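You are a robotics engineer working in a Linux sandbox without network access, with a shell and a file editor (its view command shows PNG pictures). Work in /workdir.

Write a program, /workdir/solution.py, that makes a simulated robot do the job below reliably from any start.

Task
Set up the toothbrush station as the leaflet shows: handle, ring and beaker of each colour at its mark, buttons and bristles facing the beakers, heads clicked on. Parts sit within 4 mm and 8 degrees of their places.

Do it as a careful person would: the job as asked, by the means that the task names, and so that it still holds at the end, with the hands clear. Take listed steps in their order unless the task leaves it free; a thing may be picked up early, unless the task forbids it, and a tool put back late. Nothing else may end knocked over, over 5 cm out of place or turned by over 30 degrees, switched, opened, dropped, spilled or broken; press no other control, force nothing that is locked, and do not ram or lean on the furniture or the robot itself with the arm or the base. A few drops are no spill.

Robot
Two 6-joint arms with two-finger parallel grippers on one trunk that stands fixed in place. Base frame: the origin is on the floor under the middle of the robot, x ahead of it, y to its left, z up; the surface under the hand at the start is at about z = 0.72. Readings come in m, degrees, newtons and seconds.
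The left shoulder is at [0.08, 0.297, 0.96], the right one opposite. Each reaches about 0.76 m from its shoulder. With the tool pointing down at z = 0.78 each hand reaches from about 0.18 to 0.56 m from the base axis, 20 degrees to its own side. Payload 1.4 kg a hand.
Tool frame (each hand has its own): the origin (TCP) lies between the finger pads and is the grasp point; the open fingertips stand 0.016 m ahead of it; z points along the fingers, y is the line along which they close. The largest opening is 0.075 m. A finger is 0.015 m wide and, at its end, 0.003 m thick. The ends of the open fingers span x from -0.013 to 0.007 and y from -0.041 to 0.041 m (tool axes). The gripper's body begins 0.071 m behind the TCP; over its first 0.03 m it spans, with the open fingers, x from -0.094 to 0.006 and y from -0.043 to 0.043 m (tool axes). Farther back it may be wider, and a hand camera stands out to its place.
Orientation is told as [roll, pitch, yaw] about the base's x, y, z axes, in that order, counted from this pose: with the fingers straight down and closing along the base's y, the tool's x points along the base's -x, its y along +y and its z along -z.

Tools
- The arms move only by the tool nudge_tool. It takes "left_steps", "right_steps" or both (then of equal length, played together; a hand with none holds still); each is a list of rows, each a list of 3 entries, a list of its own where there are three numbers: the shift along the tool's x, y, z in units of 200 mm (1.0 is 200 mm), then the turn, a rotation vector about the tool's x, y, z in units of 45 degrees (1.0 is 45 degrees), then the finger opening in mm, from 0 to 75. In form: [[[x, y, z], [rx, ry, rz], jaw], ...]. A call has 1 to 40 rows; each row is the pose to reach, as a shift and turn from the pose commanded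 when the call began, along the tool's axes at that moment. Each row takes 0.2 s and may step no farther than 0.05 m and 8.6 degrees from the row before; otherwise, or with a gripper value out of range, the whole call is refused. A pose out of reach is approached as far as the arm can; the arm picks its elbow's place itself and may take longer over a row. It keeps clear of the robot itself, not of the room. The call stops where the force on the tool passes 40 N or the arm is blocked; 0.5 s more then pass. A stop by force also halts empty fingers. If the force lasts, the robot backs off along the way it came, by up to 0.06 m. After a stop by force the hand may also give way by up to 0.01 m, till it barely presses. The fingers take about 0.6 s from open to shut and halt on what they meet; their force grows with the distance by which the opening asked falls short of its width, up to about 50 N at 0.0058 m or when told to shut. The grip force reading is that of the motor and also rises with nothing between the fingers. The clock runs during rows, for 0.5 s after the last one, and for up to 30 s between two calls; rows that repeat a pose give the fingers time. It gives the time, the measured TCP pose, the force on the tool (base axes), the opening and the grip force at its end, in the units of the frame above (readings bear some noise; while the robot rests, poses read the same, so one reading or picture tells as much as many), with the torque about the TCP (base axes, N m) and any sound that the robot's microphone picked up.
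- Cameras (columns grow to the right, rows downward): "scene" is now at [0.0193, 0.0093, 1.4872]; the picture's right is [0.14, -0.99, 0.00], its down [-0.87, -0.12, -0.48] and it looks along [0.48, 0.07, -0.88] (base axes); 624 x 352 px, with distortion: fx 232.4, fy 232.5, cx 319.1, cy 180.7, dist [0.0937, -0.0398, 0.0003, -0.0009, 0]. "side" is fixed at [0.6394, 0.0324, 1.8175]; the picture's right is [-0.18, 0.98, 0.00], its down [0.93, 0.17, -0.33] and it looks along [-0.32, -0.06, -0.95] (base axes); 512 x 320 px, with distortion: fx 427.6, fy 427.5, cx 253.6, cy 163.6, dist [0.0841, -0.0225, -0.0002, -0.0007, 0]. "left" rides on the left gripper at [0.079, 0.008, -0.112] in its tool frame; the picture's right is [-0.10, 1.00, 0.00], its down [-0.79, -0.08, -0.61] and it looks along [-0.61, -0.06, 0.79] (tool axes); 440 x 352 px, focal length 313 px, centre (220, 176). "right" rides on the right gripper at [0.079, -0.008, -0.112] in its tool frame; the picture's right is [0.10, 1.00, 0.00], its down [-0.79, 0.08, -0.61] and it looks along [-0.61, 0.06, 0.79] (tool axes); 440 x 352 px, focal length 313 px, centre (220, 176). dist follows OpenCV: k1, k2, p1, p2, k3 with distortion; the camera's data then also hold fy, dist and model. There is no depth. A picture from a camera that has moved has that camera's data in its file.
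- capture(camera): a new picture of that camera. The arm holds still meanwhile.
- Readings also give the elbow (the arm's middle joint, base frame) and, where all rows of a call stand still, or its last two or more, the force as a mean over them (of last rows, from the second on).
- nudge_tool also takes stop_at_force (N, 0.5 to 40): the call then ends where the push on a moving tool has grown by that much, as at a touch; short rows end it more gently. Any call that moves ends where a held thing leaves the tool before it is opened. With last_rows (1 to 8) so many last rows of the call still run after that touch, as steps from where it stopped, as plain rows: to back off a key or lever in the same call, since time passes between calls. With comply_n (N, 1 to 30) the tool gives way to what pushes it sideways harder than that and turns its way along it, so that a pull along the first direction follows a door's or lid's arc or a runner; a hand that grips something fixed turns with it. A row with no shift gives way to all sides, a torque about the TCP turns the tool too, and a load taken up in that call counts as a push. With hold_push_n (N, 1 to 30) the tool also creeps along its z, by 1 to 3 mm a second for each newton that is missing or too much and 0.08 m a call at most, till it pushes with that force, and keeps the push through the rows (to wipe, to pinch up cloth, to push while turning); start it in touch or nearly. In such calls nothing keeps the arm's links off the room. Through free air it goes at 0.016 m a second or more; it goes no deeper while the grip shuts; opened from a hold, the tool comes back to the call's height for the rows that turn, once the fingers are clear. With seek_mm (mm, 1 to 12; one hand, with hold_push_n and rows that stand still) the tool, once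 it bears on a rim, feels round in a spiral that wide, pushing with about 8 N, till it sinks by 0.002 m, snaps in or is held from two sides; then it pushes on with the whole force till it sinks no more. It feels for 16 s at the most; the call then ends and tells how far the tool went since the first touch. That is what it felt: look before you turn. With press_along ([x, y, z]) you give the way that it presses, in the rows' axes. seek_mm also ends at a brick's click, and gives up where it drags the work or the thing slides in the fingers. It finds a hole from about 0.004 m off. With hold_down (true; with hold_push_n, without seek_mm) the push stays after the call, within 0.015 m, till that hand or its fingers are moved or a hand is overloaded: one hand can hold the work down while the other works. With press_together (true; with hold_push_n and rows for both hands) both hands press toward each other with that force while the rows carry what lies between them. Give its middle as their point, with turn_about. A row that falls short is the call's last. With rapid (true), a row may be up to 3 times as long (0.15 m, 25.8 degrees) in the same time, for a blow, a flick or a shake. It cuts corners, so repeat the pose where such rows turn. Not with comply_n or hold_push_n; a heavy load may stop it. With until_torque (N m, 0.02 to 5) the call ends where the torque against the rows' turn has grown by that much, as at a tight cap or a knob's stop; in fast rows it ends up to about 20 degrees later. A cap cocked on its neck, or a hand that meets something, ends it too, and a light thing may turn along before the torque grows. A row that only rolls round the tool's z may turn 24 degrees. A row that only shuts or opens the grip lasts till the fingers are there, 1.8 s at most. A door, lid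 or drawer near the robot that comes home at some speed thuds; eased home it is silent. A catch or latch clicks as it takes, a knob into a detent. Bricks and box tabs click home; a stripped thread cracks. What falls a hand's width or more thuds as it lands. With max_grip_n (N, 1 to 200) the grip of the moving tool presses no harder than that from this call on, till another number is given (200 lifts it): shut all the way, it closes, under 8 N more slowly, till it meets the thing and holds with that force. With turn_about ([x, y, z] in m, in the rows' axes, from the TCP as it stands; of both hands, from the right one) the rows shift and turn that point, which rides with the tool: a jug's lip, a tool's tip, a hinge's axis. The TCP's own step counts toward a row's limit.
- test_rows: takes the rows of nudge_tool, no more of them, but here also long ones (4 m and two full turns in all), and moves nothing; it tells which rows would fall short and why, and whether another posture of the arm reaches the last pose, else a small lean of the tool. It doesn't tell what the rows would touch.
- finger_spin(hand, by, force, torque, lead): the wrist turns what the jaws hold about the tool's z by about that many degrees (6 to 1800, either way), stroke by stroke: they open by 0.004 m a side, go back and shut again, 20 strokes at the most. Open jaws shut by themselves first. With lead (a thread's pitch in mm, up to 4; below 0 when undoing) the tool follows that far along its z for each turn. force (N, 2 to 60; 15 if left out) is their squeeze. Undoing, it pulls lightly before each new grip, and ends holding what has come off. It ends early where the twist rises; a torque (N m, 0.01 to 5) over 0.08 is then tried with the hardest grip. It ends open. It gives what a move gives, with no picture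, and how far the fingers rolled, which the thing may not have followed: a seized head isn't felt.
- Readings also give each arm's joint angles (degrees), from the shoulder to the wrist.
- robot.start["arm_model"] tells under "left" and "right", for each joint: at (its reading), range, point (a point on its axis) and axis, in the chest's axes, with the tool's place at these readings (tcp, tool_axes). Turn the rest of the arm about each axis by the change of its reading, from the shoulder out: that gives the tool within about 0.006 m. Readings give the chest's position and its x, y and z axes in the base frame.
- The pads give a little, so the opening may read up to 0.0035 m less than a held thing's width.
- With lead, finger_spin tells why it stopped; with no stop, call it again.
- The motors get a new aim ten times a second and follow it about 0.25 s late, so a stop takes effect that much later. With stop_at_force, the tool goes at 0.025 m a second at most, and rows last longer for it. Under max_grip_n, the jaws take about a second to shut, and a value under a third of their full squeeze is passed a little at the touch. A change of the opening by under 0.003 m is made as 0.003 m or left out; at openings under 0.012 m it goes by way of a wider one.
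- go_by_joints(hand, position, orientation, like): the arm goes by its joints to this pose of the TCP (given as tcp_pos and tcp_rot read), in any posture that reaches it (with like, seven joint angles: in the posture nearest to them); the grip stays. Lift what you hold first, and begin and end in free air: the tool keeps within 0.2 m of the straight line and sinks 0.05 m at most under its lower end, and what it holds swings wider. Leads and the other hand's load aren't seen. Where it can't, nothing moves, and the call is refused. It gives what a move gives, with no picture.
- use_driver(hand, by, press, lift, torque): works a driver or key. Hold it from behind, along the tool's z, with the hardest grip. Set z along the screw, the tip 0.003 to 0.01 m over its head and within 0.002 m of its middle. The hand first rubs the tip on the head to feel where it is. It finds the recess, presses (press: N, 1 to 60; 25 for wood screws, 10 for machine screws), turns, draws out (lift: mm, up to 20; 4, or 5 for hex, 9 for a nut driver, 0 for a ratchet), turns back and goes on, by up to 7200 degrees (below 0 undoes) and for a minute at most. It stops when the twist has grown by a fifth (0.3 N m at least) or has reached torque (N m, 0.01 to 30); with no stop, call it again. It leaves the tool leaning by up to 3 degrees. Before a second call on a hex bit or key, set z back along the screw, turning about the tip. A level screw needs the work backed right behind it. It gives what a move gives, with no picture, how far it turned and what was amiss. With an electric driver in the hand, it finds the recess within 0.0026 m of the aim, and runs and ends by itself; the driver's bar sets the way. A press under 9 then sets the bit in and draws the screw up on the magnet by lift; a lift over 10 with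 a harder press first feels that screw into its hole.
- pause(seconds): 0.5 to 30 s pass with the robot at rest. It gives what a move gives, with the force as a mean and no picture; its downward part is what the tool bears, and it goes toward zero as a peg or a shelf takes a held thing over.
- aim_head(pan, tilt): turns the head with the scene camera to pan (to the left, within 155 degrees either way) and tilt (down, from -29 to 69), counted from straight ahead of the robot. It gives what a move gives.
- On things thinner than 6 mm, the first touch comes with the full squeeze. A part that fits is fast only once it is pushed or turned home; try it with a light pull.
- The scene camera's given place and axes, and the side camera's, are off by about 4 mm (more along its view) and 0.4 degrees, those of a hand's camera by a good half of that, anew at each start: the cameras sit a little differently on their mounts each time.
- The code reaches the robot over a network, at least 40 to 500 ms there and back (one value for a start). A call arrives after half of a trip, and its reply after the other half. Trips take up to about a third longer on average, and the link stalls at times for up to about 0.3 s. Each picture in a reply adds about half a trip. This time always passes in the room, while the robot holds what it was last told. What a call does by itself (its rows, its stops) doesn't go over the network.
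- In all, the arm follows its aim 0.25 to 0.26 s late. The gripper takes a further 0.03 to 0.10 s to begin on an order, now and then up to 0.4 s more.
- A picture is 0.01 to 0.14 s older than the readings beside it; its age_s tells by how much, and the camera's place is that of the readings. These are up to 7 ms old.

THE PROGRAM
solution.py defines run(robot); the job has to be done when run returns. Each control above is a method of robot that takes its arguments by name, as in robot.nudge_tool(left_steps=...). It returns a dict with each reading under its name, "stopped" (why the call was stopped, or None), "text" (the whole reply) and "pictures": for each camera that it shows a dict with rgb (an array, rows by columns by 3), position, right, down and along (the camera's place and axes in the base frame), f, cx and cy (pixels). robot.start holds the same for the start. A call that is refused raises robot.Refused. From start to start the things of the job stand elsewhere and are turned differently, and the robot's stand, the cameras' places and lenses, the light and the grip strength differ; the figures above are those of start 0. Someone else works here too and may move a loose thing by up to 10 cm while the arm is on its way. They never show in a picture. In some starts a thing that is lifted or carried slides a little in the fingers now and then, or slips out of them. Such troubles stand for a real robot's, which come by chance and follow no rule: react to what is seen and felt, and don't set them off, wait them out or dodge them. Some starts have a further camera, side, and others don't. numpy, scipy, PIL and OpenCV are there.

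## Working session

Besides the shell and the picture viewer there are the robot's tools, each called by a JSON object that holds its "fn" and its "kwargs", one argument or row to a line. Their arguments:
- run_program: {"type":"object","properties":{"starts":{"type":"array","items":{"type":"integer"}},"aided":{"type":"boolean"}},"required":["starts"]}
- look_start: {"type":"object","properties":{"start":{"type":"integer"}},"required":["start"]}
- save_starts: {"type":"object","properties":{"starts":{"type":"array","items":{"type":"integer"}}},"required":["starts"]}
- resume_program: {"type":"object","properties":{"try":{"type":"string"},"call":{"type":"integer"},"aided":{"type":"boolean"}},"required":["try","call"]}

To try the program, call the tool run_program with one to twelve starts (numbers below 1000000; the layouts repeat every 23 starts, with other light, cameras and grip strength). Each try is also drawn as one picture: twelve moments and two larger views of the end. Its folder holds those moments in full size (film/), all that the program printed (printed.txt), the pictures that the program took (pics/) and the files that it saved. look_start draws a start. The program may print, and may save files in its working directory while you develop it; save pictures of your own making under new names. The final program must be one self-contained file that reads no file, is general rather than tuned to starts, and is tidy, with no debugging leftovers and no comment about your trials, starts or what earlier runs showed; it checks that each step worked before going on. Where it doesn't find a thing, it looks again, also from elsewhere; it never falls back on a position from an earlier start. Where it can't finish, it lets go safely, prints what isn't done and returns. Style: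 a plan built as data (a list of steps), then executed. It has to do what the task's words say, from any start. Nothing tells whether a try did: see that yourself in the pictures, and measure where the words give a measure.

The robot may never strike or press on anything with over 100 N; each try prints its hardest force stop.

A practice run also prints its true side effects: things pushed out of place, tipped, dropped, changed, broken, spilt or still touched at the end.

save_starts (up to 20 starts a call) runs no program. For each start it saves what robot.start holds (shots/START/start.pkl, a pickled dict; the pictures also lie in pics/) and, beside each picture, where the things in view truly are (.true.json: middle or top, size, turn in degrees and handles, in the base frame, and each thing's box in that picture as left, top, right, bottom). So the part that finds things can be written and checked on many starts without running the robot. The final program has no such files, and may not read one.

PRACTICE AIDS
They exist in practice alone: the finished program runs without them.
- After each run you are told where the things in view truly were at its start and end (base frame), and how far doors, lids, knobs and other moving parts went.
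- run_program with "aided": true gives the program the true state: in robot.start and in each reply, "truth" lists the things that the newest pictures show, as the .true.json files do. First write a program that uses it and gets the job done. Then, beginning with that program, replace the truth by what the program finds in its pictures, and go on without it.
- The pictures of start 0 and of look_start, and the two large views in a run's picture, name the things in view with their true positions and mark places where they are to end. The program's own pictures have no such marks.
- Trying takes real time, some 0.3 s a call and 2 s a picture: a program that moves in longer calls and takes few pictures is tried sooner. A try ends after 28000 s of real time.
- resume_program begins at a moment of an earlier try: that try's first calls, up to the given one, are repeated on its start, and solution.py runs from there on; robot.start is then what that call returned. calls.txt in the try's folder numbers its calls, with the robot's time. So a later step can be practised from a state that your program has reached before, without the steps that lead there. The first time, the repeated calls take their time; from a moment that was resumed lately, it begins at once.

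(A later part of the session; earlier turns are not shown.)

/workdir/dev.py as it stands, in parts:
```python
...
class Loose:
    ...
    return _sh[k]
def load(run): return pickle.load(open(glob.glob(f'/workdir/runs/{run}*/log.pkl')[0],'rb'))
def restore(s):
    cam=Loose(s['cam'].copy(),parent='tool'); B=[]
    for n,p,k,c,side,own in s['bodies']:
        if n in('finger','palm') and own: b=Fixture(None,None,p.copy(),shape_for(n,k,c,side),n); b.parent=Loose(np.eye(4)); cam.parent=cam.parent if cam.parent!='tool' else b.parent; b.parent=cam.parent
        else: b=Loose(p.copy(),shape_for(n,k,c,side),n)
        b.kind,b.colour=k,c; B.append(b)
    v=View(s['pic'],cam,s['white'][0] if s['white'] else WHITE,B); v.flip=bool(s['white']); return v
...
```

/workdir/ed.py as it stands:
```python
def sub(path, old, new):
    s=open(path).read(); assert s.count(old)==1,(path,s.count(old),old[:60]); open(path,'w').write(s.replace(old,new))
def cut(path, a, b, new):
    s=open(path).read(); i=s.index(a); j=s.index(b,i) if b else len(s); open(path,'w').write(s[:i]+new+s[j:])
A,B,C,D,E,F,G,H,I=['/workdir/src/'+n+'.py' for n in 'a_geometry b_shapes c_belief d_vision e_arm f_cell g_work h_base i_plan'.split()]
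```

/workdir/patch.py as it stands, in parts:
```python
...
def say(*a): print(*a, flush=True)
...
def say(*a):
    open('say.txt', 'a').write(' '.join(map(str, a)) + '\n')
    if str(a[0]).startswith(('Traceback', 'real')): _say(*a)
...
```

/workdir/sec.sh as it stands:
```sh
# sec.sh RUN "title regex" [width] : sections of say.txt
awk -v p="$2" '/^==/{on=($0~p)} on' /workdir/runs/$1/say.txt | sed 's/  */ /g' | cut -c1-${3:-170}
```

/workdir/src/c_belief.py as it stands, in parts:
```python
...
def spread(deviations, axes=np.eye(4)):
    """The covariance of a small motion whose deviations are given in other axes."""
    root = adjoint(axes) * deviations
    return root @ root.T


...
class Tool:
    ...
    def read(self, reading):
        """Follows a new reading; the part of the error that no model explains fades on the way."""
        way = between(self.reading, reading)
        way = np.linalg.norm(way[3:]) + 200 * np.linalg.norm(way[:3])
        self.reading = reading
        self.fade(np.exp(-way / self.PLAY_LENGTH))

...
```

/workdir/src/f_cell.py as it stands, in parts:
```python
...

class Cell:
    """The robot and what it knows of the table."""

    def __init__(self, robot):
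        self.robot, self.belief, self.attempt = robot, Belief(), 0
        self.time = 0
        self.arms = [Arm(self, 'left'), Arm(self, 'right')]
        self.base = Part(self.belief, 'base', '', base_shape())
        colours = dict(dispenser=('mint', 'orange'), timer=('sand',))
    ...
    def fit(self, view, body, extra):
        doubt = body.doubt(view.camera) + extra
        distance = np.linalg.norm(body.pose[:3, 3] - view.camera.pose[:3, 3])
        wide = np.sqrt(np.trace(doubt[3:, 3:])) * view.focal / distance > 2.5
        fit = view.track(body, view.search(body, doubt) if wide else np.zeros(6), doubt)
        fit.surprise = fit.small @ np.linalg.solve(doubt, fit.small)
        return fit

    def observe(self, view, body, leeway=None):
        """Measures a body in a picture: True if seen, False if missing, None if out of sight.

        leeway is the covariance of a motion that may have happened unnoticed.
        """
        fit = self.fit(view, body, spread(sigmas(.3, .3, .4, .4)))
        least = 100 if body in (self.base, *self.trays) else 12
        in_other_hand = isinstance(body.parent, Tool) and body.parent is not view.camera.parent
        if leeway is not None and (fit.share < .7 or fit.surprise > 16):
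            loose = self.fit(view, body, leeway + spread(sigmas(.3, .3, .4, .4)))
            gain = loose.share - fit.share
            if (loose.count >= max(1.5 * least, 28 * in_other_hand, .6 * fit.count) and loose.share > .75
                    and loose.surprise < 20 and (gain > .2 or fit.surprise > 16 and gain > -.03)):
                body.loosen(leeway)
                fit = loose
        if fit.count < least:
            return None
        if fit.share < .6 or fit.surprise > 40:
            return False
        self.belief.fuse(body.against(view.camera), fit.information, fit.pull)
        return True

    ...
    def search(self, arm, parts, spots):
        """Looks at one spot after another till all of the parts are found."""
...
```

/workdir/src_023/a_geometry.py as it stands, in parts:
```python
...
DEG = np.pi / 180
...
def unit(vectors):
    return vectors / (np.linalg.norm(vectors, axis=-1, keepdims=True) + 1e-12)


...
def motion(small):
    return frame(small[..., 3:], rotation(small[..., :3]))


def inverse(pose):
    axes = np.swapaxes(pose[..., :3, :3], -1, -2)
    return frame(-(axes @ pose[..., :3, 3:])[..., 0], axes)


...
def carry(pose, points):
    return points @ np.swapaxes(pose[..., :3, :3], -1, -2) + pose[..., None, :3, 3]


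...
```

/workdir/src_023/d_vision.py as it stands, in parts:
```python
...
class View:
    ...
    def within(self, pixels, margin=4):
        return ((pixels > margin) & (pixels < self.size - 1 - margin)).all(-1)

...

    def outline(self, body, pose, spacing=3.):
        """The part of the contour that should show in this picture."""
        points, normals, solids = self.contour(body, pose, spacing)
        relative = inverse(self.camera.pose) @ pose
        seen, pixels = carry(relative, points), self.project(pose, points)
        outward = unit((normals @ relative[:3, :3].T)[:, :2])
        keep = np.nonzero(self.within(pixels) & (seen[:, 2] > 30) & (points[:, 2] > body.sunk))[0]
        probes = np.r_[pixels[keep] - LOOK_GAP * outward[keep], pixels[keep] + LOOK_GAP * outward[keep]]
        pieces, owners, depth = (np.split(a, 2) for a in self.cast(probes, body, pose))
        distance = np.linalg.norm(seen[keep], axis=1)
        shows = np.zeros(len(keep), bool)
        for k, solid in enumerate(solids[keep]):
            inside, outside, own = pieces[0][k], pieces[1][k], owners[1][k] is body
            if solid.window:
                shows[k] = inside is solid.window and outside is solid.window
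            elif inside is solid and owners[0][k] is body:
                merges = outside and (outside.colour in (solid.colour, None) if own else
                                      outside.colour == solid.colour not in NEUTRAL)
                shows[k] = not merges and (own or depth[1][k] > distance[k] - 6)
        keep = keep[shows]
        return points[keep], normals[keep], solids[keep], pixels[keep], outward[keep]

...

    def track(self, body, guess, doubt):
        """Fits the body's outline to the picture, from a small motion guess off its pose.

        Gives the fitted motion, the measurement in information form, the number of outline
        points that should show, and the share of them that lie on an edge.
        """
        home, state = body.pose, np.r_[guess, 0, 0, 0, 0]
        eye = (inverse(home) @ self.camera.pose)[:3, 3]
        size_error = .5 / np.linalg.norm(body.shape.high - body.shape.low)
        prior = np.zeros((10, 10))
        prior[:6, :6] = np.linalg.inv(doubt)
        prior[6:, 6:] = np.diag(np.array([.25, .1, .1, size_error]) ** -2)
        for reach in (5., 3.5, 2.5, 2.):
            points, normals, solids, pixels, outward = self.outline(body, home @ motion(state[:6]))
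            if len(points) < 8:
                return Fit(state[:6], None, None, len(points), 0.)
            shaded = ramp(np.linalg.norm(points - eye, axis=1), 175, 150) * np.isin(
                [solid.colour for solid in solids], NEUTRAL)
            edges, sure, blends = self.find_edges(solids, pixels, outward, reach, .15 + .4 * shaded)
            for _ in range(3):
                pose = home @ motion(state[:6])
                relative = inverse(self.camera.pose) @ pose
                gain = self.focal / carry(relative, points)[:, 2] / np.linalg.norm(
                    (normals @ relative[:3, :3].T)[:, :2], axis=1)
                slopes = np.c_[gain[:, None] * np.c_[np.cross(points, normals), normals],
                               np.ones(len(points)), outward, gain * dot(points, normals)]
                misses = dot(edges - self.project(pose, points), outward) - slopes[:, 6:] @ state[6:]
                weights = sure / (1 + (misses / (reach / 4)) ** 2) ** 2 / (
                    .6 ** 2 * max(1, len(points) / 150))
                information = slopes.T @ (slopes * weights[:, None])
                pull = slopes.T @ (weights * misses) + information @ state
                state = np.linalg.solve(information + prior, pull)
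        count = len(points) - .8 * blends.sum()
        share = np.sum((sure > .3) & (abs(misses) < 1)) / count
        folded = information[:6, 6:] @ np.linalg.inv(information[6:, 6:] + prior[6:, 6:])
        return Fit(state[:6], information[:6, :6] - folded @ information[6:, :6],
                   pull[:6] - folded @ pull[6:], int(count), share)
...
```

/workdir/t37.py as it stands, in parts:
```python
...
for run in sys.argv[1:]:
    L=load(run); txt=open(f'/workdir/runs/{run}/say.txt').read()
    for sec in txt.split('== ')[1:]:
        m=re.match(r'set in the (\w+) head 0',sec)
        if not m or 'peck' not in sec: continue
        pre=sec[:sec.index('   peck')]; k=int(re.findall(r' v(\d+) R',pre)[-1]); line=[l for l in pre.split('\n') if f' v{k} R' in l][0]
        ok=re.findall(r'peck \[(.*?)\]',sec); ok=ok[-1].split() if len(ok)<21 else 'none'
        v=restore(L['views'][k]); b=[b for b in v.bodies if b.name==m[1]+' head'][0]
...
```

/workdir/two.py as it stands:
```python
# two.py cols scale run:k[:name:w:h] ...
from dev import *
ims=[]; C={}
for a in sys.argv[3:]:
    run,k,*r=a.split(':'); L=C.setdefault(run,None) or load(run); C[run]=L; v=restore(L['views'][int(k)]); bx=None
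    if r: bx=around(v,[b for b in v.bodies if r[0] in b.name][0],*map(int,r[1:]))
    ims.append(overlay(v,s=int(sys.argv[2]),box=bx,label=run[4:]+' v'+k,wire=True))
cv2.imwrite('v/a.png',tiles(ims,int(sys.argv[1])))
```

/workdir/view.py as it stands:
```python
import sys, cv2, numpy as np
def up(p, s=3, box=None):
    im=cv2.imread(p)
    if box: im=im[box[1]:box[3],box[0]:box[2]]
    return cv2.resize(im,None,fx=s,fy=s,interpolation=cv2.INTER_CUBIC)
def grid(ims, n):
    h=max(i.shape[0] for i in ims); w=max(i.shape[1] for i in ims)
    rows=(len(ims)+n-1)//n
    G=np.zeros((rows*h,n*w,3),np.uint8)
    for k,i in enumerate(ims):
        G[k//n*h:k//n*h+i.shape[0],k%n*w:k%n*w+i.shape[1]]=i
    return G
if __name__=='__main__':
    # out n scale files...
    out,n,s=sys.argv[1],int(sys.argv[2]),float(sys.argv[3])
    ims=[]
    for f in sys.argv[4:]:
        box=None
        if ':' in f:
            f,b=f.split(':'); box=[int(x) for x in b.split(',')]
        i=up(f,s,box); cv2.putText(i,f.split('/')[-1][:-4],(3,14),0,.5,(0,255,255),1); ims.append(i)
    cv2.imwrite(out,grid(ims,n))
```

View /workdir/v/a.png

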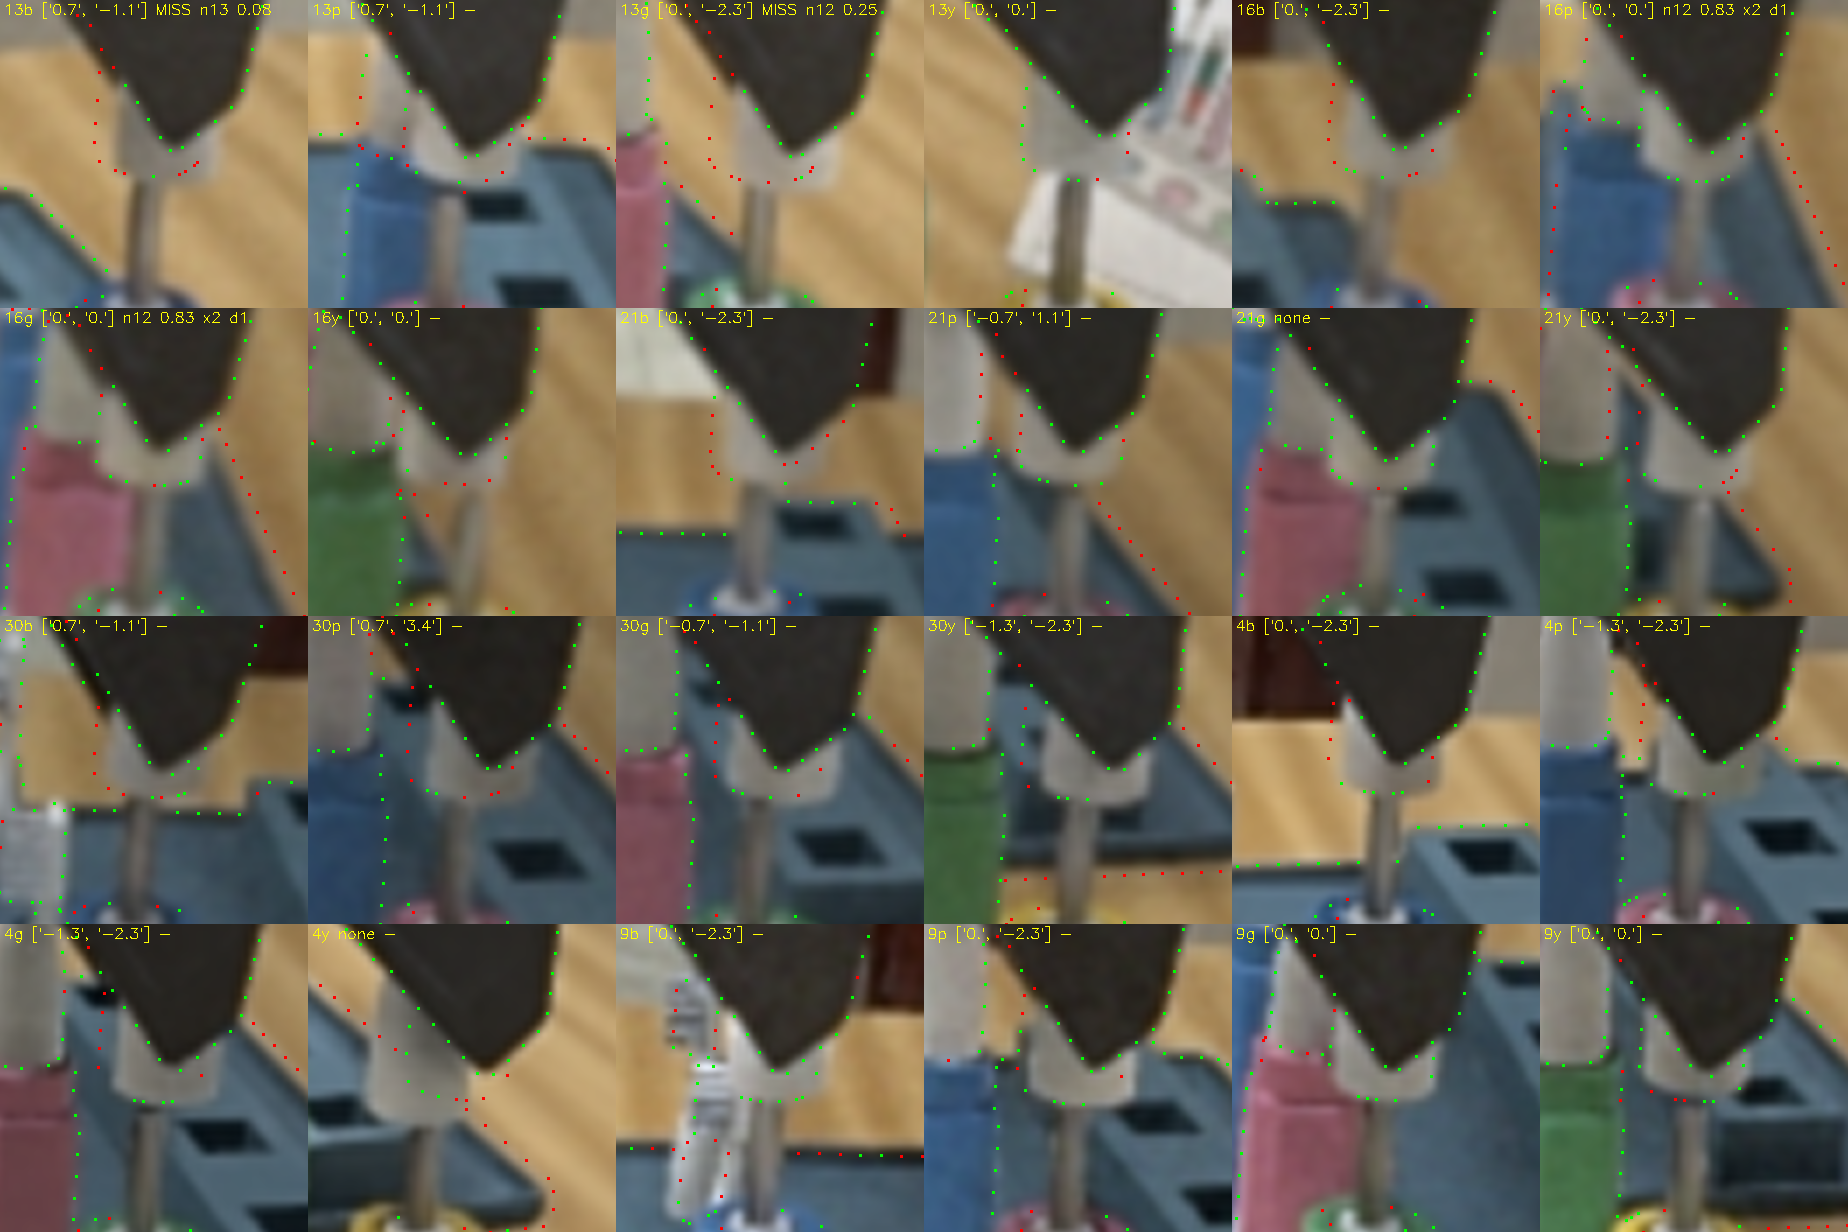

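```bash
cd /workdir; cat > e2.py <<'EOF'
from ed import *
sub(D,'def track(self, body, guess, doubt):','def track(self, body, guess, doubt, spacing=3.):')
sub(D,'self.outline(body, home @ motion(state[:6]))','self.outline(body, home @ motion(state[:6]), spacing)')
sub(D,'.6 ** 2 * max(1, len(points) / 150))','.6 ** 2 * max(3 / spacing, len(points) / 150))')
sub(D,'''        keep = np.nonzero(self.within(pixels) & (seen[:, 2] > 30) & (points[:, 2] > body.sunk))[0]
''','''        keep = np.nonzero(self.within(pixels) & (seen[:, 2] > 30) & (points[:, 2] > body.sunk)
                          & ~self.in_shade(carry(pose, points), solids))[0]
''')
sub(D,'''    def outline(self, body, pose, spacing=3.):''','''    def in_shade(self, points, solids):
        """Which points of white pieces lie deep between the own fingers, where they look black."""
        if not self.camera.parent:
            return np.zeros(len(points), bool)
        _, across, along = carry(inverse(self.camera.parent.pose), points).T
        return (abs(across) < 30) & (along < -2) & np.array([solid.colour == 'white' for solid in solids])

    def outline(self, body, pose, spacing=3.):''')
s=open('dev.py').read()
s=s.replace("b.parent=Loose(np.eye(4)); cam.parent","b.parent=Loose(p.copy() if n=='palm' else np.eye(4)); cam.parent")
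open('dev.py','w').write(s)
EOF
python3 e2.py; cat > t38.py <<'EOF'
from dev import *
import re,glob
kind=sys.argv[1]; R=[]
for f in sorted(glob.glob('/workdir/runs/027*')):
    run=f.split('/')[-1]; L=pickle.load(open(f+'/log.pkl','rb')); txt=open(f+'/say.txt').read()
    for sec in txt.split('== ')[1:]:
        m=re.match(rf'set in the (\w+) {kind} \d',sec)
        if not m or 'peck' not in sec: continue
        pre=sec[:sec.index('   peck')]
        if kind=='ring': pre=sec[:[x.start() for x in re.finditer('   peck',sec)][1]]
        ks=re.findall(r' v(\d+) R',pre)
        if not ks: continue
        ok=re.findall(r'peck \[(.*?)\]',sec); n=len(ok); ok=[float(x) for x in ok[-1].split()] if len(ok)<21 else [np.nan]*2
        v=restore(L['views'][int(ks[-1])]); b=[b for b in v.bodies if b.name==m[1]+' '+kind][0]; base=[b for b in v.bodies if b.name=='base'][0]
        A=inverse(b.pose)@base.pose; A[:3,3]=0
        doubt=spread(np.array([.5*DEG,.5*DEG,.5*DEG,.6,1.6,.7]),A)
        ft=v.track(b,np.zeros(6),doubt,1.5); d=A[:3,:3].T@ft.small[3:]
        R.append((ok[1],d[1],ft.count,ft.share)); print(run[9:],m[1][0],n,ok,f'n{ft.count} {ft.share:.2f}',d.round(1),end=' | ' if len(R)%3 else '\n')
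R=np.array(R); g=(R[:,2]>=12)&(R[:,3]>.6)&np.isfinite(R[:,0]); print('\n',g.sum(),len(R),'resid',(R[g,0]+R[g,1]).mean(),(R[g,0]+R[g,1]).std(),'raw',R[g,0].mean(),R[g,0].std())
EOF
python3 t38.py head; python3 t38.py ring
```

```text
0 b 11 [-1.3, 2.3] n21 0.29 [ 0.   0.5 -0.1] | 0 b 3 [-0.7, 1.1] n28 0.60 [ 0.  -0.5 -0.4] | 0 b 10 [1.3, 2.3] n26 0.50 [ 0.  -0.9 -0.4]
0 b 8 [0.0, 2.3] n19 0.95 [ 0.2  2.4 -0.1] | 0 b 8 [0.0, 2.3] n21 1.00 [ 0.2  2.8 -0.2] | 0 b 11 [-1.3, 2.3] n17 1.00 [ 0.2  2.1 -0.1]
0 p 9 [0.0, -2.3] n20 1.00 [-0.   3.4 -0.1] | 0 g 4 [0.7, -1.1] n22 1.00 [-0.   2.  -0.1] | 0 y 4 [0.7, -1.1] n22 0.95 [ 0.2  1.4 -0.5]
11 b 1 [0.0, 0.0] n23 0.96 [-0.   0.3  0.2] | 11 p 1 [0.0, 0.0] n27 0.96 [ 0.   0.4 -0.2] | 11 g 5 [-0.7, -1.1] n20 0.10 [ 0.  -0.2 -0.2]
11 y 1 [0.0, 0.0] n21 0.80 [-0.   0.2  0.1] | 13 b 4 [0.7, -1.1] n21 0.90 [ 0.4  3.  -0.8] | 13 p 4 [0.7, -1.1] n22 0.77 [ 0.1  1.4 -0.2]
13 g 9 [0.0, -2.3] n20 1.00 [ 0.4  3.3 -0.6] | 13 y 1 [0.0, 0.0] n21 0.71 [0.  0.8 0.1] | 16 b 9 [0.0, -2.3] n21 1.00 [ 0.2  2.1 -0.4]
16 p 1 [0.0, 0.0] n20 0.95 [0.  0.7 0. ] | 16 g 1 [0.0, 0.0] n21 0.95 [ 0.1  0.5 -0.2] | 16 y 1 [0.0, 0.0] n21 0.86 [ 0.2 -0.  -0.6]
18 b 1 [0.0, 0.0] n25 0.92 [ 0.   0.6 -0.2] | 18 p 9 [0.0, -2.3] n26 0.81 [ 0.1  1.9 -0.8] | 18 y 1 [0.0, 0.0] n19 0.73 [0.1 0.9 0.1]
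20 b 5 [-0.7, -1.1] n20 0.30 [ 0.   0.2 -0.1] | 20 p 4 [0.7, -1.1] n26 0.77 [ 0.1  0.3 -0.7] | 20 g 4 [0.7, -1.1] n24 0.79 [-0.  -0.1  0.2]
20 y 5 [-0.7, -1.1] n19 0.95 [ 0.   0.8 -0. ] | 21 b 9 [0.0, -2.3] n17 0.94 [-0.   1.5  0.2] | 21 p 3 [-0.7, 1.1] n21 0.90 [-0.1 -0.8  0.3]
21 g 21 [nan, nan] n19 0.95 [ 0.  -0.2 -0.2] | 21 g 1 [0.0, 0.0] n15 0.53 [-0.  -0.5 -0.1] | 21 y 9 [0.0, -2.3] n21 0.90 [ 0.3  1.5 -0.8]
30 b 4 [0.7, -1.1] n18 0.89 [0.  1.2 0. ] | 30 p 18 [0.7, 3.4] n22 1.00 [ 0.4  2.9 -0.8] | 30 p 14 [-1.3, -2.3] n28 0.96 [ 0.   2.9 -0.8]
30 g 5 [-0.7, -1.1] n23 1.00 [ 0.3  2.1 -0.6] | 30 y 14 [-1.3, -2.3] n21 1.00 [ 0.3  3.  -0.6] | 4 b 9 [0.0, -2.3] n22 1.00 [ 0.2  1.4 -0.4]
4 p 14 [-1.3, -2.3] n21 0.62 [ 0.1  0.9 -0.3] | 4 g 14 [-1.3, -2.3] n21 1.00 [ 0.2  2.3 -0.4] | 4 y 21 [nan, nan] n19 0.42 [0.  0.3 0. ]
4 y 21 [nan, nan] n17 0.52 [-0.2 -0.5  0. ] | 4 y 21 [nan, nan] n17 0.52 [-0.1  0.3  0.2] | 4 y 21 [nan, nan] n16 0.42 [-0.3 -0.6  0.1]
5 b 1 [0.0, 0.0] n19 0.95 [-0.1 -0.2  0.4] | 5 p 4 [0.7, -1.1] n20 0.95 [ 0.1  1.4 -0.2] | 5 g 1 [0.0, 0.0] n25 0.84 [-0.  -0.3  0.1]
5 y 1 [0.0, 0.0] n20 0.95 [ 0.1  0.4 -0.4] | 8 b 1 [0.0, 0.0] n21 0.81 [ 0.   0.6 -0. ] | 8 p 1 [0.0, 0.0] n22 0.91 [-0.  -0.1  0.1]
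8 g 1 [0.0, 0.0] n21 1.00 [-0.3 -1.2  0.8] | 8 y 1 [0.0, 0.0] n22 1.00 [-0.  -0.2  0.1] | 9 b 9 [0.0, -2.3] n21 0.90 [0.  1.1 0. ]
9 p 9 [0.0, -2.3] n22 0.95 [ 0.2  1.6 -0.3] | 9 g 1 [0.0, 0.0] n22 1.00 [ 0.   0.5 -0.1] | 9 y 1 [0.0, 0.0] n18 1.00 [-0.1  0.7  0.6]

 47 57 resid 0.5386480123009635 1.576612003350029 raw -0.6042553191489363 1.410893401406102
0 b 2 [0.0, 0.0] n20 0.80 [-0.   0.5  0.2] | 0 p 2 [0.0, 0.0] n19 0.95 [-0.1  0.8  0.6] | 0 g 2 [0.0, 0.0] n29 0.72 [-0.1  0.6  0.4]
0 y 2 [0.0, 0.0] n16 0.31 [-0.  -0.5  0.1] | 11 b 2 [0.0, 0.0] n21 0.38 [-0.1 -0.5  0.4] | 11 p 5 [0.7, -1.1] n20 1.00 [-0.1  0.8  0.5]
11 g 2 [0.0, 0.0] n20 0.95 [-0.1  0.9  0.6] | 11 y 2 [0.0, 0.0] n15 0.27 [-0.1 -0.5  0.1] | 13 b 5 [0.7, -1.1] n19 0.79 [-0.1  1.   0.3]
13 p 4 [-0.7, 1.1] n24 0.88 [-0.1  0.4  0.4] | 13 g 2 [0.0, 0.0] n24 0.71 [-0.1 -0.7  0.3] | 13 y 2 [0.0, 0.0] n21 0.86 [-0.2 -0.3  0.2]
16 b 2 [0.0, 0.0] n27 0.70 [-0.1  0.8  0.2] | 16 p 2 [0.0, 0.0] n19 0.84 [-0.   0.1  0.1] | 16 g 2 [0.0, 0.0] n22 0.45 [ 0.  -0.3 -0.1]
16 y 3 [0.7, 1.1] n15 0.40 [-0.  -0.5 -0. ] | 18 b 2 [0.0, 0.0] n26 0.77 [0.  1.1 0.2] | 18 p 2 [0.0, 0.0] n27 0.96 [-0.1 -0.6  0.2]
18 y 2 [0.0, 0.0] n20 0.90 [-0.1  0.9  0.4] | 20 b 2 [0.0, 0.0] n22 0.77 [-0.1  0.8  0.8] | 20 p 4 [-0.7, 1.1] n17 0.65 [-0.1 -0.9  0.3]
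20 g 5 [0.7, -1.1] n21 0.86 [-0.1  0.4  0.2] | 20 y 2 [0.0, 0.0] n19 1.00 [-0.2 -0.   0.6] | 21 b 2 [0.0, 0.0] n21 0.76 [-0.1  1.   0.6]
21 p 2 [0.0, 0.0] n28 0.96 [-0.1  0.   0.2] | 21 g 2 [0.0, 0.0] n15 0.60 [-0.1  0.3  0.3] | 21 y 2 [0.0, 0.0] n13 1.00 [-0.3  0.3  0.6]
30 b 2 [0.0, 0.0] n25 0.68 [-0.1  0.8  0.4] | 30 p 2 [0.0, 0.0] n26 1.00 [-0.1  0.   0.2] | 30 g 6 [-0.7, -1.1] n21 0.67 [-0.  -0.7 -0. ]
30 y 2 [0.0, 0.0] n16 0.62 [-0.2 -0.1  0.3] | 4 b 2 [0.0, 0.0] n30 0.10 [-0.1 -1.2  0. ] | 4 b 4 [-0.7, 1.1] n23 1.00 [0.  0.2 0. ]
4 p 2 [0.0, 0.0] n25 0.80 [-0.1  0.3  0.3] | 4 g 2 [0.0, 0.0] n21 0.67 [0.1 1.1 0.1] | 4 y 2 [0.0, 0.0] n22 0.50 [-0.2 -1.6 -0. ]
5 b 2 [0.0, 0.0] n24 0.29 [ 0.  0. -0.] | 5 p 5 [0.7, -1.1] n27 0.93 [-0.1 -0.3  0.3] | 5 g 2 [0.0, 0.0] n24 0.54 [ 0.   0.4 -0.1]
5 y 6 [-0.7, -1.1] n18 0.83 [-0.1  0.6  0.4] | 8 b 6 [-0.7, -1.1] n22 0.64 [0.  0.4 0.1] | 8 p 2 [0.0, 0.0] n19 0.89 [-0.   0.2  0.1]
8 g 5 [0.7, -1.1] n19 0.68 [-0.1  0.9  0.4] | 8 y 2 [0.0, 0.0] n26 0.77 [-0.   0.3  0.1] | 9 b 2 [0.0, 0.0] n20 0.85 [-0.2  0.4  0.9]
9 p 2 [0.0, 0.0] n23 0.70 [-0.1  1.   0.5] | 9 g 2 [0.0, 0.0] n27 0.74 [-0.   0.3  0.1] | 9 y 2 [0.0, 0.0] n22 0.91 [-0.1  0.1  0.2]

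 38 48 resid 0.2090045154846213 0.7187645471977813 raw -0.14473684210526316 0.5738592200462871
```

```bash
cd /workdir; cat > t39.py <<'EOF'
from dev import *
import re,glob
R=[]
for f in sorted(glob.glob('/workdir/runs/027*')):
    run=f.split('/')[-1]; L=pickle.load(open(f+'/log.pkl','rb')); txt=open(f+'/say.txt').read()
    for sec in txt.split('== ')[1:]:
        m=re.match(rf'set in the (\w+) head 0',sec)
        if not m or 'peck' not in sec: continue
        pre=sec[:sec.index('   peck')]; ks=re.findall(r' v(\d+) R',pre); kl=re.findall(r' v(\d+) L',pre)
        out=[]
        for k,sp in [(ks[-1],1.5)]+[(k,3) for k in kl[1:]]:
            v=restore(L['views'][int(k)]); b=[b for b in v.bodies if b.name==m[1]+' head'][0]
            ray=unit((inverse(b.pose)@v.camera.pose)[:3,3]-[0,0,5]); s=np.r_[0,0,0,-ray]
            doubt=spread(np.array([.5*DEG,.5*DEG,.5*DEG,.6,1.6 if sp<2 else .6,.7]))+(4*np.outer(s,s) if sp>2 else 0)
            ft=v.track(b,np.zeros(6),doubt,sp); out.append((ft.small[4],ft.count,ft.share, 0 if ft.information is None else np.sqrt(np.linalg.inv(ft.information+np.linalg.inv(doubt))[4,4])))
        R.append(out)
        if len(R)%3==0: print(run[9:],m[1][0],' | '.join(f'{d:.1f}±{e:.1f} n{n} {s:.2f}' for d,n,s,e in out))
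R=np.array([r for r in R if len(r)==5 and r[0][2]>.7]); print(len(R),R[:,0,0].mean(),R[:,0,0].std())
for j in range(1,5): e=R[:,j,0]-R[:,0,0]; print(j,e.mean().round(2),e.std().round(2),'share',R[:,j,2].mean().round(2),R[:,j,2].min().round(2))
EOF
python3 t39.py
```

```text
0 g 2.0±0.3 n22 1.00 | 0.4±1.3 n50 0.98 | 0.9±1.3 n47 0.89 | 1.1±1.3 n47 0.81 | 1.2±1.4 n44 0.78
11 p 0.4±0.3 n27 0.96 | -0.4±1.2 n47 1.00 | 0.8±1.2 n43 0.97 | 1.1±1.1 n45 0.84 | 1.1±1.1 n46 0.87
13 b 3.0±0.4 n21 0.90 | 0.3±1.4 n50 0.96 | 0.8±1.5 n45 0.76 | -0.1±1.5 n43 0.64 | -0.2±1.5 n46 0.45
13 y 0.8±0.5 n21 0.71 | -0.2±1.5 n53 0.94 | 1.0±1.5 n55 0.82 | 1.1±1.5 n54 0.83 | 1.2±1.5 n54 0.80
16 g 0.5±0.3 n21 0.95 | 1.3±1.5 n49 1.00 | 0.1±1.5 n44 0.77 | -0.3±1.5 n40 0.66 | 0.7±1.6 n38 0.72
18 p 1.9±0.3 n26 0.81 | 0.5±1.3 n45 1.00 | 1.3±1.3 n45 0.87 | 0.9±1.4 n46 0.76 | 1.0±1.4 n44 0.72
20 p 0.3±0.4 n26 0.77 | 0.3±1.5 n49 0.98 | 1.2±1.5 n48 0.85 | 0.3±1.5 n45 0.66 | 1.1±1.5 n45 0.82
21 b 1.5±0.4 n17 0.94 | 0.9±1.5 n49 1.00 | 1.3±1.6 n44 0.81 | -0.6±1.5 n40 0.77 | -0.2±1.5 n41 0.80
21 y 1.5±0.4 n21 0.90 | -0.1±1.6 n49 1.00 | 1.2±1.6 n48 0.89 | 1.1±1.6 n48 0.88 | 1.1±1.6 n48 0.87
30 g 2.1±0.4 n23 1.00 | 0.4±1.5 n50 0.98 | 1.2±1.5 n45 0.78 | 1.6±1.5 n43 0.84 | 1.5±1.5 n41 0.80
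4 p 0.9±0.5 n21 0.62 | -0.4±1.5 n48 0.95 | 0.9±1.5 n45 0.77 | 0.8±1.6 n43 0.76 | 0.7±1.5 n43 0.80
5 b -0.2±0.4 n19 0.95 | 0.4±1.5 n48 0.98 | 0.1±1.5 n46 0.88 | 0.1±1.6 n49 0.69 | -0.6±1.5 n48 0.81
5 y 0.4±0.4 n20 0.95 | -0.8±1.5 n44 0.98 | 0.9±1.5 n47 0.88 | -1.0±1.5 n41 0.79 | -1.3±1.5 n43 0.94
8 g -1.3±0.3 n21 1.00 | 0.1±1.5 n49 0.98 | -0.1±1.6 n44 0.72 | 0.3±1.6 n48 0.77 | 0.3±1.6 n46 0.80
9 p 1.7±0.4 n22 1.00 | -0.2±1.5 n48 0.87 | 0.4±1.5 n43 0.88 | 1.4±1.6 n47 0.80 | 1.5±1.5 n48 0.75
42 1.0253220886240098 1.105636524346257
1 -0.81 1.12 share 0.98 0.87
2 -0.27 1.11 share 0.83 0.63
3 -0.54 1.11 share 0.78 0.64
4 -0.55 1.21 share 0.77 0.45
```

```bash
cd /workdir; cat > e3.py <<'EOF'
from ed import *
sub(F,'''        fit = view.track(body, view.search(body, doubt) if wide else np.zeros(6), doubt)
''','''        peeping = held_opposite(view, body) and body.shape.high[0] < 10
        fit = view.track(body, view.search(body, doubt) if wide else np.zeros(6), doubt, 1.5 if peeping else 3.)
''')
sub(F,'''        in_other_hand = isinstance(body.parent, Tool) and body.parent is not view.camera.parent
''','''        needed = 28 if held_opposite(view, body) and body.shape.high[0] >= 10 else 1.5 * least
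''')
sub(F,"max(1.5 * least, 28 * in_other_hand, .6 * fit.count)","max(needed, .6 * fit.count)")
sub(F,'''class Cell:''','''def held_opposite(view, body):
    """If a body is a part in the hand opposite to the camera."""
    return isinstance(body, Part) and isinstance(body.parent, Tool) and body.parent is not view.camera.parent


class Cell:''')
EOF
python3 e3.py; for s in 13 20 21; do sh sec.sh 027_start$s "sand timer" 130| grep -v "vantage\|handle" | head -14; done; grep -h "timer" runs/027_start21/say.txt | head -5 | cut -c1-100
```

```text
== set in the sand timer 0 1544s
 grasp 72 62 137.2062977108924 -40.0
 #613 v160 R: 
! set in the sand timer the sand timer is no longer where it was #613
== set in the sand timer 1 1557s
 #615 v161 R: 
 found sand timer [ 581.6 -312.6 724.9] -81 err [ 3.6 2.4 -0.1]
 grasp 72 62 121.28409600358262 -30.0
 #617 v162 R: 
! set in the sand timer the sand timer is no longer where it was #617
== set in the sand timer 2 1566s
 #619 v163 R: 
 found sand timer [ 582. -312.6 724.5] -93 err [ 4. 2.4 -0.5]
 grasp 72 62 132.6757545500779 -40.0
== set in the sand timer 0 1723s
 grasp 72 62 141.554024829397 310.0
 #623 v153 R: 
! set in the sand timer the sand timer is no longer where it was #623
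== set in the sand timer 1 1734s
 #626 v154 R: 
 found sand timer [ 578.5 -311.3 724.8] -86 err [ 0.5 3.7 -0.2]
 grasp 72 62 126.13133604015056 -40.0
 #628 v155 R: 
! set in the sand timer the sand timer is no longer where it was #628
== set in the sand timer 2 1749s
 #630 v156 R: 
 found sand timer [ 578.7 -311. 724.6] -98 err [ 0.7 4. -0.4]
 grasp 72 62 138.48577212187718 310.0
== set in the sand timer 0 2032s
 grasp 72 62 123.66688657185404 -30.0
 #745 v166 R: sand timer MISS n17 0.41 x7/n18 0.39 x2 d4.6
! set in the sand timer the sand timer is no longer where it was #745
== set in the sand timer 1 2041s
 #748 v167 R: 
 found sand timer [ 571.9 -311.8 724.5] -93 err [-6.1 3.2 -0.5]
 grasp 72 62 132.84256910508412 -39.999999999999986
 #750 v168 R: 
! set in the sand timer the sand timer is no longer where it was #750
== set in the sand timer 2 2056s
 #752 v169 R: base n111 0.68 x3/n106 0.71 x0 d3.5
 found sand timer [ 572.1 -313.2 724.7] -83 err [-5.9 1.8 -0.3]
 grasp 72 62 123.3463651103222 -30.0
    found sand timer [ 571.9 -313.7  724.5] -83 err [-6.1  1.3 -0.5]
 #25 v9 R: base n224 0.84 x0 d1.9; orange dispenser n35 0.94 x1 d1.1; sand timer n24 0.87 x0 d0.7; b
 #27 v10 R: orange dispenser n61 0.90 x1 d0.7; sand timer n41 0.88 x1 d1.8; blue beaker n49 1.00 x0 
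 #29 v11 R: base n245 0.91 x1 d1.7; right tray n203 1.00 x4 d4.9; mint dispenser n17 0.86 x0 d0.4; o
== set in the sand timer 0 2032s
```

```bash
cd /workdir; rm -f v/a.png; python3 two.py 3 2 "027_start13:160:timer:130:130" "027_start20:153:timer:130:130" "027_start21:166:timer:130:130" "027_start21:168:timer:130:130" "027_start21:169:timer:130:130" "027_start13:164:timer:130:130"; sh sec.sh 027_start13 "sand timer" 130| grep -v "vantage\|handle" | sed -n 15,30p
```

```text
 #621 v164 R: 
! set in the sand timer the sand timer is no longer where it was #621
== set in the sand timer 3 1577s
 #623 v165 R: 
 found sand timer [ 581.5 -312.4 725.1] -88 err [3.5 2.6 0.1]
 grasp 72 62 408.4635441700372 -310.0
 #625 v166 R: sand timer n18 0.72 x0 d0.9
 #628 v167 R: 
 miss [0.1 0.3 0.5] width 24.8 25.3
 lifted lag 4.9
 #631 v168 R: sand timer n36 0.66 x1/n32 0.68 x4 d15.6
 above [ 0.1 1.8 28. ] rot [ 4.6 -2.2 51.5]
 peck [0. 0.] -> [ 0.6 -3.3 16.4] [ 0.3 -0.7 0. ]
 push 2 [ 0.2 -0.9 -0.5] [-0.1 -0.4 51.2] [-0.8 -1.1 3.5]
 left [-0. 0.6 -0.3] rot [-0.4 0. 51.2]
```

View /workdir/v/a.png

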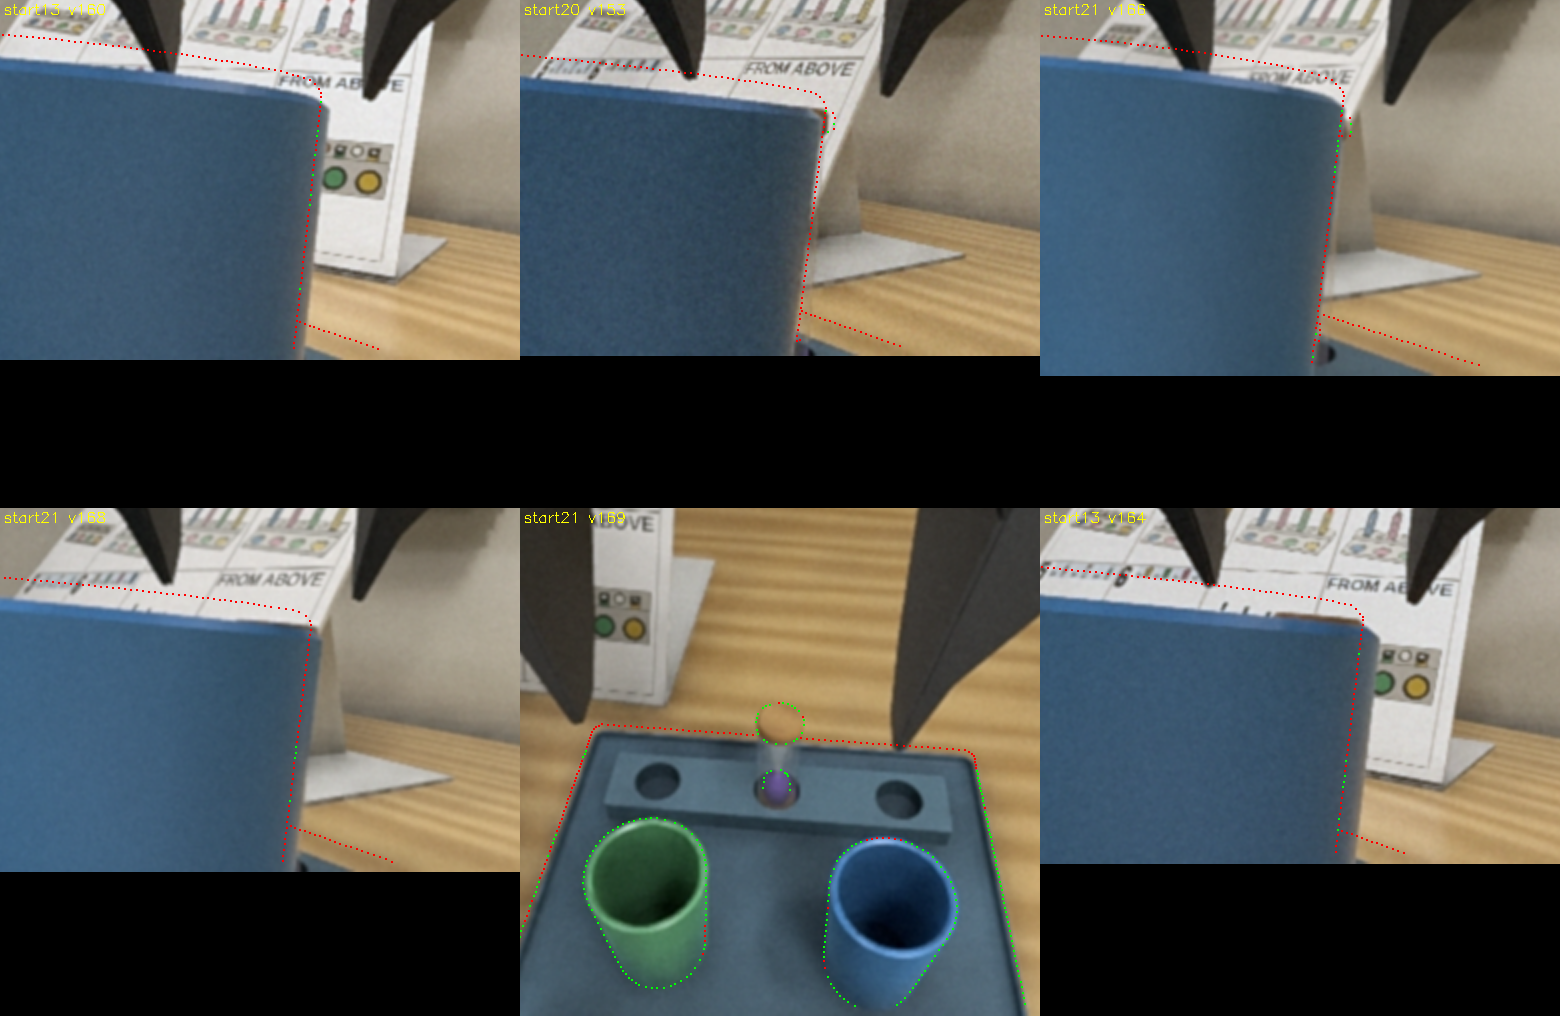

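```bash
cd /workdir; sh sec.sh 027_start20 "yellow beaker" 200| grep -v "vantage" | sed 's/[a-z]* handle[^;]*;//g' | awk '!/above|peck/ || c++<8' | cut -c1-170 | tail -52 | head -30;  sh sec.sh 027_start20 "yellow beaker" 200| tail -8 | sed 's/[a-z]* handle[^;]*;//g'; sh sec.sh 027_start9 "blue beaker" 200| grep "peck\|push\|left"
```

```text
 peck [0. 0.] -> [-3.4 5.1 5.4] [0.8 0.5 2.6]
 above [0. 1.5 8.9] rot [ 0. 0.1 10.6]
 peck [0.7 1.1] -> [-3.1 6.4 5.6] [0.8 0.3 1.7]
 above [-1. 0.5 10.2] rot [-0. 0. 10.7]
 peck [-0.7 1.1] -> [-3.6 6.4 5.6] [-2.4 -0.3 2.9]
 above [ 0.4 -2.5 8.5] rot [-0.1 -0.1 10.7]
 peck [ 0.7 -1.1] -> [-3.1 3.9 5.6] [-0.5 0. 1.6]
 #814 v206 L: base n159 0.75 x1 d0.6;    yellow beaker MISS n43 0
 #849 v207 L: base n156 0.76 x0 d0.3;    yellow beaker MISS n45 0
! set in the yellow beaker the yellow beaker does not go in #881
== set in the yellow beaker 1 2482s
 #883 v208 L: base n195 0.67 x13/n196 0.68 x1 d5.9;    yellow beaker n57 0.79
 #885 v209 R: base MISS n158 0.28 x1/n218 0.50 x3 d12.2;  yellow beaker MISS n163 0.58 x1/n149 0.43 x9 d12.2
 #886 v210 L: base MISS n246 0.58 x2/n263 0.52 x0 d4.2;    yellow
 #888 v211 L: base MISS n147 0.26 x1/n205 0.54 x2 d11.8;   
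 #890 v212 R: base MISS n160 0.25 x1/n210 0.51 x3 d12.3;  yellow beaker MISS n164 0.55 x2/n158 0.32 x3 d6.1
 #891 v213 L: base MISS n157 0.26 x3/n209 0.54 x3 d13.2;   
 #894 v214 R: base MISS n221 0.18 x0/n270 0.33 x6 d14.4;   yellow beaker MISS n169 0.51 x1/n167 0.39 x2 
 #896 v215 L: base MISS n114 0.30 x2/n185 0.55 x5 d12.6;   
 #931 v216 L: base MISS n116 0.23 x1/n188 0.57 x4 d12.6;   
 #965 v217 L: base MISS n129 0.27 x2/n185 0.56 x3 d12.5;   
! set in the yellow beaker the yellow beaker does not go in #998
== set in the yellow beaker 2 2830s
 #1000 v218 L: base n185 0.64 x1/n206 0.57 x0 d1.2;    yellow beaker n47 0.8
 #1002 v219 R: base MISS n150 0.27 x1/n191 0.59 x2 d12.0;  yellow beaker MISS n166 0.55 x1/n151 0.45 x1 d1.1
 #1003 v220 L: base n223 0.58 x0/n323 0.80 x6 d16.5;    yellow beaker n65 0.88 x0 d0.5
 #1005 v221 L: base n252 0.73 x1 d1.0;   yellow beaker n69 0.90 x2 d0.3
 #1007 v222 R: base MISS n168 0.33 x2/n140 0.74 x3 d14.4;  yellow beaker n164 0.72 x1 d0.2
 #1008 v223 L: base n236 0.73 x0 d0.2;   yellow beaker n71 0.83 x0 d0.1
 #1011 v224 R: base n266 0.50 x1/n162 0.77 x2 d10.7;    yell
 #1135 v237 L: base MISS n207 0.42 x1/n163 0.74 x11 d26.8;  yellow beaker n47 1.00 x1 d0.4
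 #1138 v238 R: base MISS n233 0.40 x2/n161 0.72 x2 d11.7;   yellow beaker n173 0.65 x2/n173 0.65 x1 d3.5
 #1140 v239 L: base MISS n141 0.31 x1/n104 0.87 x12 d27.4;  yellow beaker n55 0.65 x2/n56 0.70 x0 d1.9
 above [-0.2 -0.3 8.9] rot [ 0.1 0.1 11.5]
 peck [0. 0.] -> [-0.8 1.1 -0.1] [ 0.1 -1. 1.4]
 push 2 [ 0.5 1.5 -0.3] [ 0.1 -0.1 11.6] [0.4 1. 0.7]
 #1148 v240 L: base MISS n117 0.21 x1/n81 0.70 x12 d27.1;  yellow beaker n31 0.94 x2 d1.2
 left [-0.1 1. 0.1] rot [ 0.2 -0. 12.1]
 peck [0. 0.] -> [-2.5 1.9 4.1] [-1.5 -3.9 0. ]
 peck [0.7 1.1] -> [-1.2 2.8 3.2] [-1.8 -2.6 -0.4]
 peck [-0.7 1.1] -> [-2.5 2.4 3.1] [-1.6 -1.8 0.7]
 peck [ 0.7 -1.1] -> [-3.5 1.1 5.8] [1.4 2.6 0.8]
 peck [-0.7 -1.1] -> [-3.2 0.7 5.4] [-0.9 -1.3 0.7]
 peck [1.3 0. ] -> [-1.2 1.8 5.2] [-0.1 -1.7 0.8]
 peck [-1.3 0. ] -> [-4.8 1.4 5.3] [1.4 0.9 0.7]
 peck [0. 2.3] -> [-1.3 2.9 2.7] [-0.3 -0.3 -0.4]
 push 2 [ 1.2 -2.1 -3.3] [-0.7 -0.3 30.7] [-0.3 0.5 0.6]
 left [-0.8 0.1 1.4] rot [ 0.2 0.1 30.5]
```

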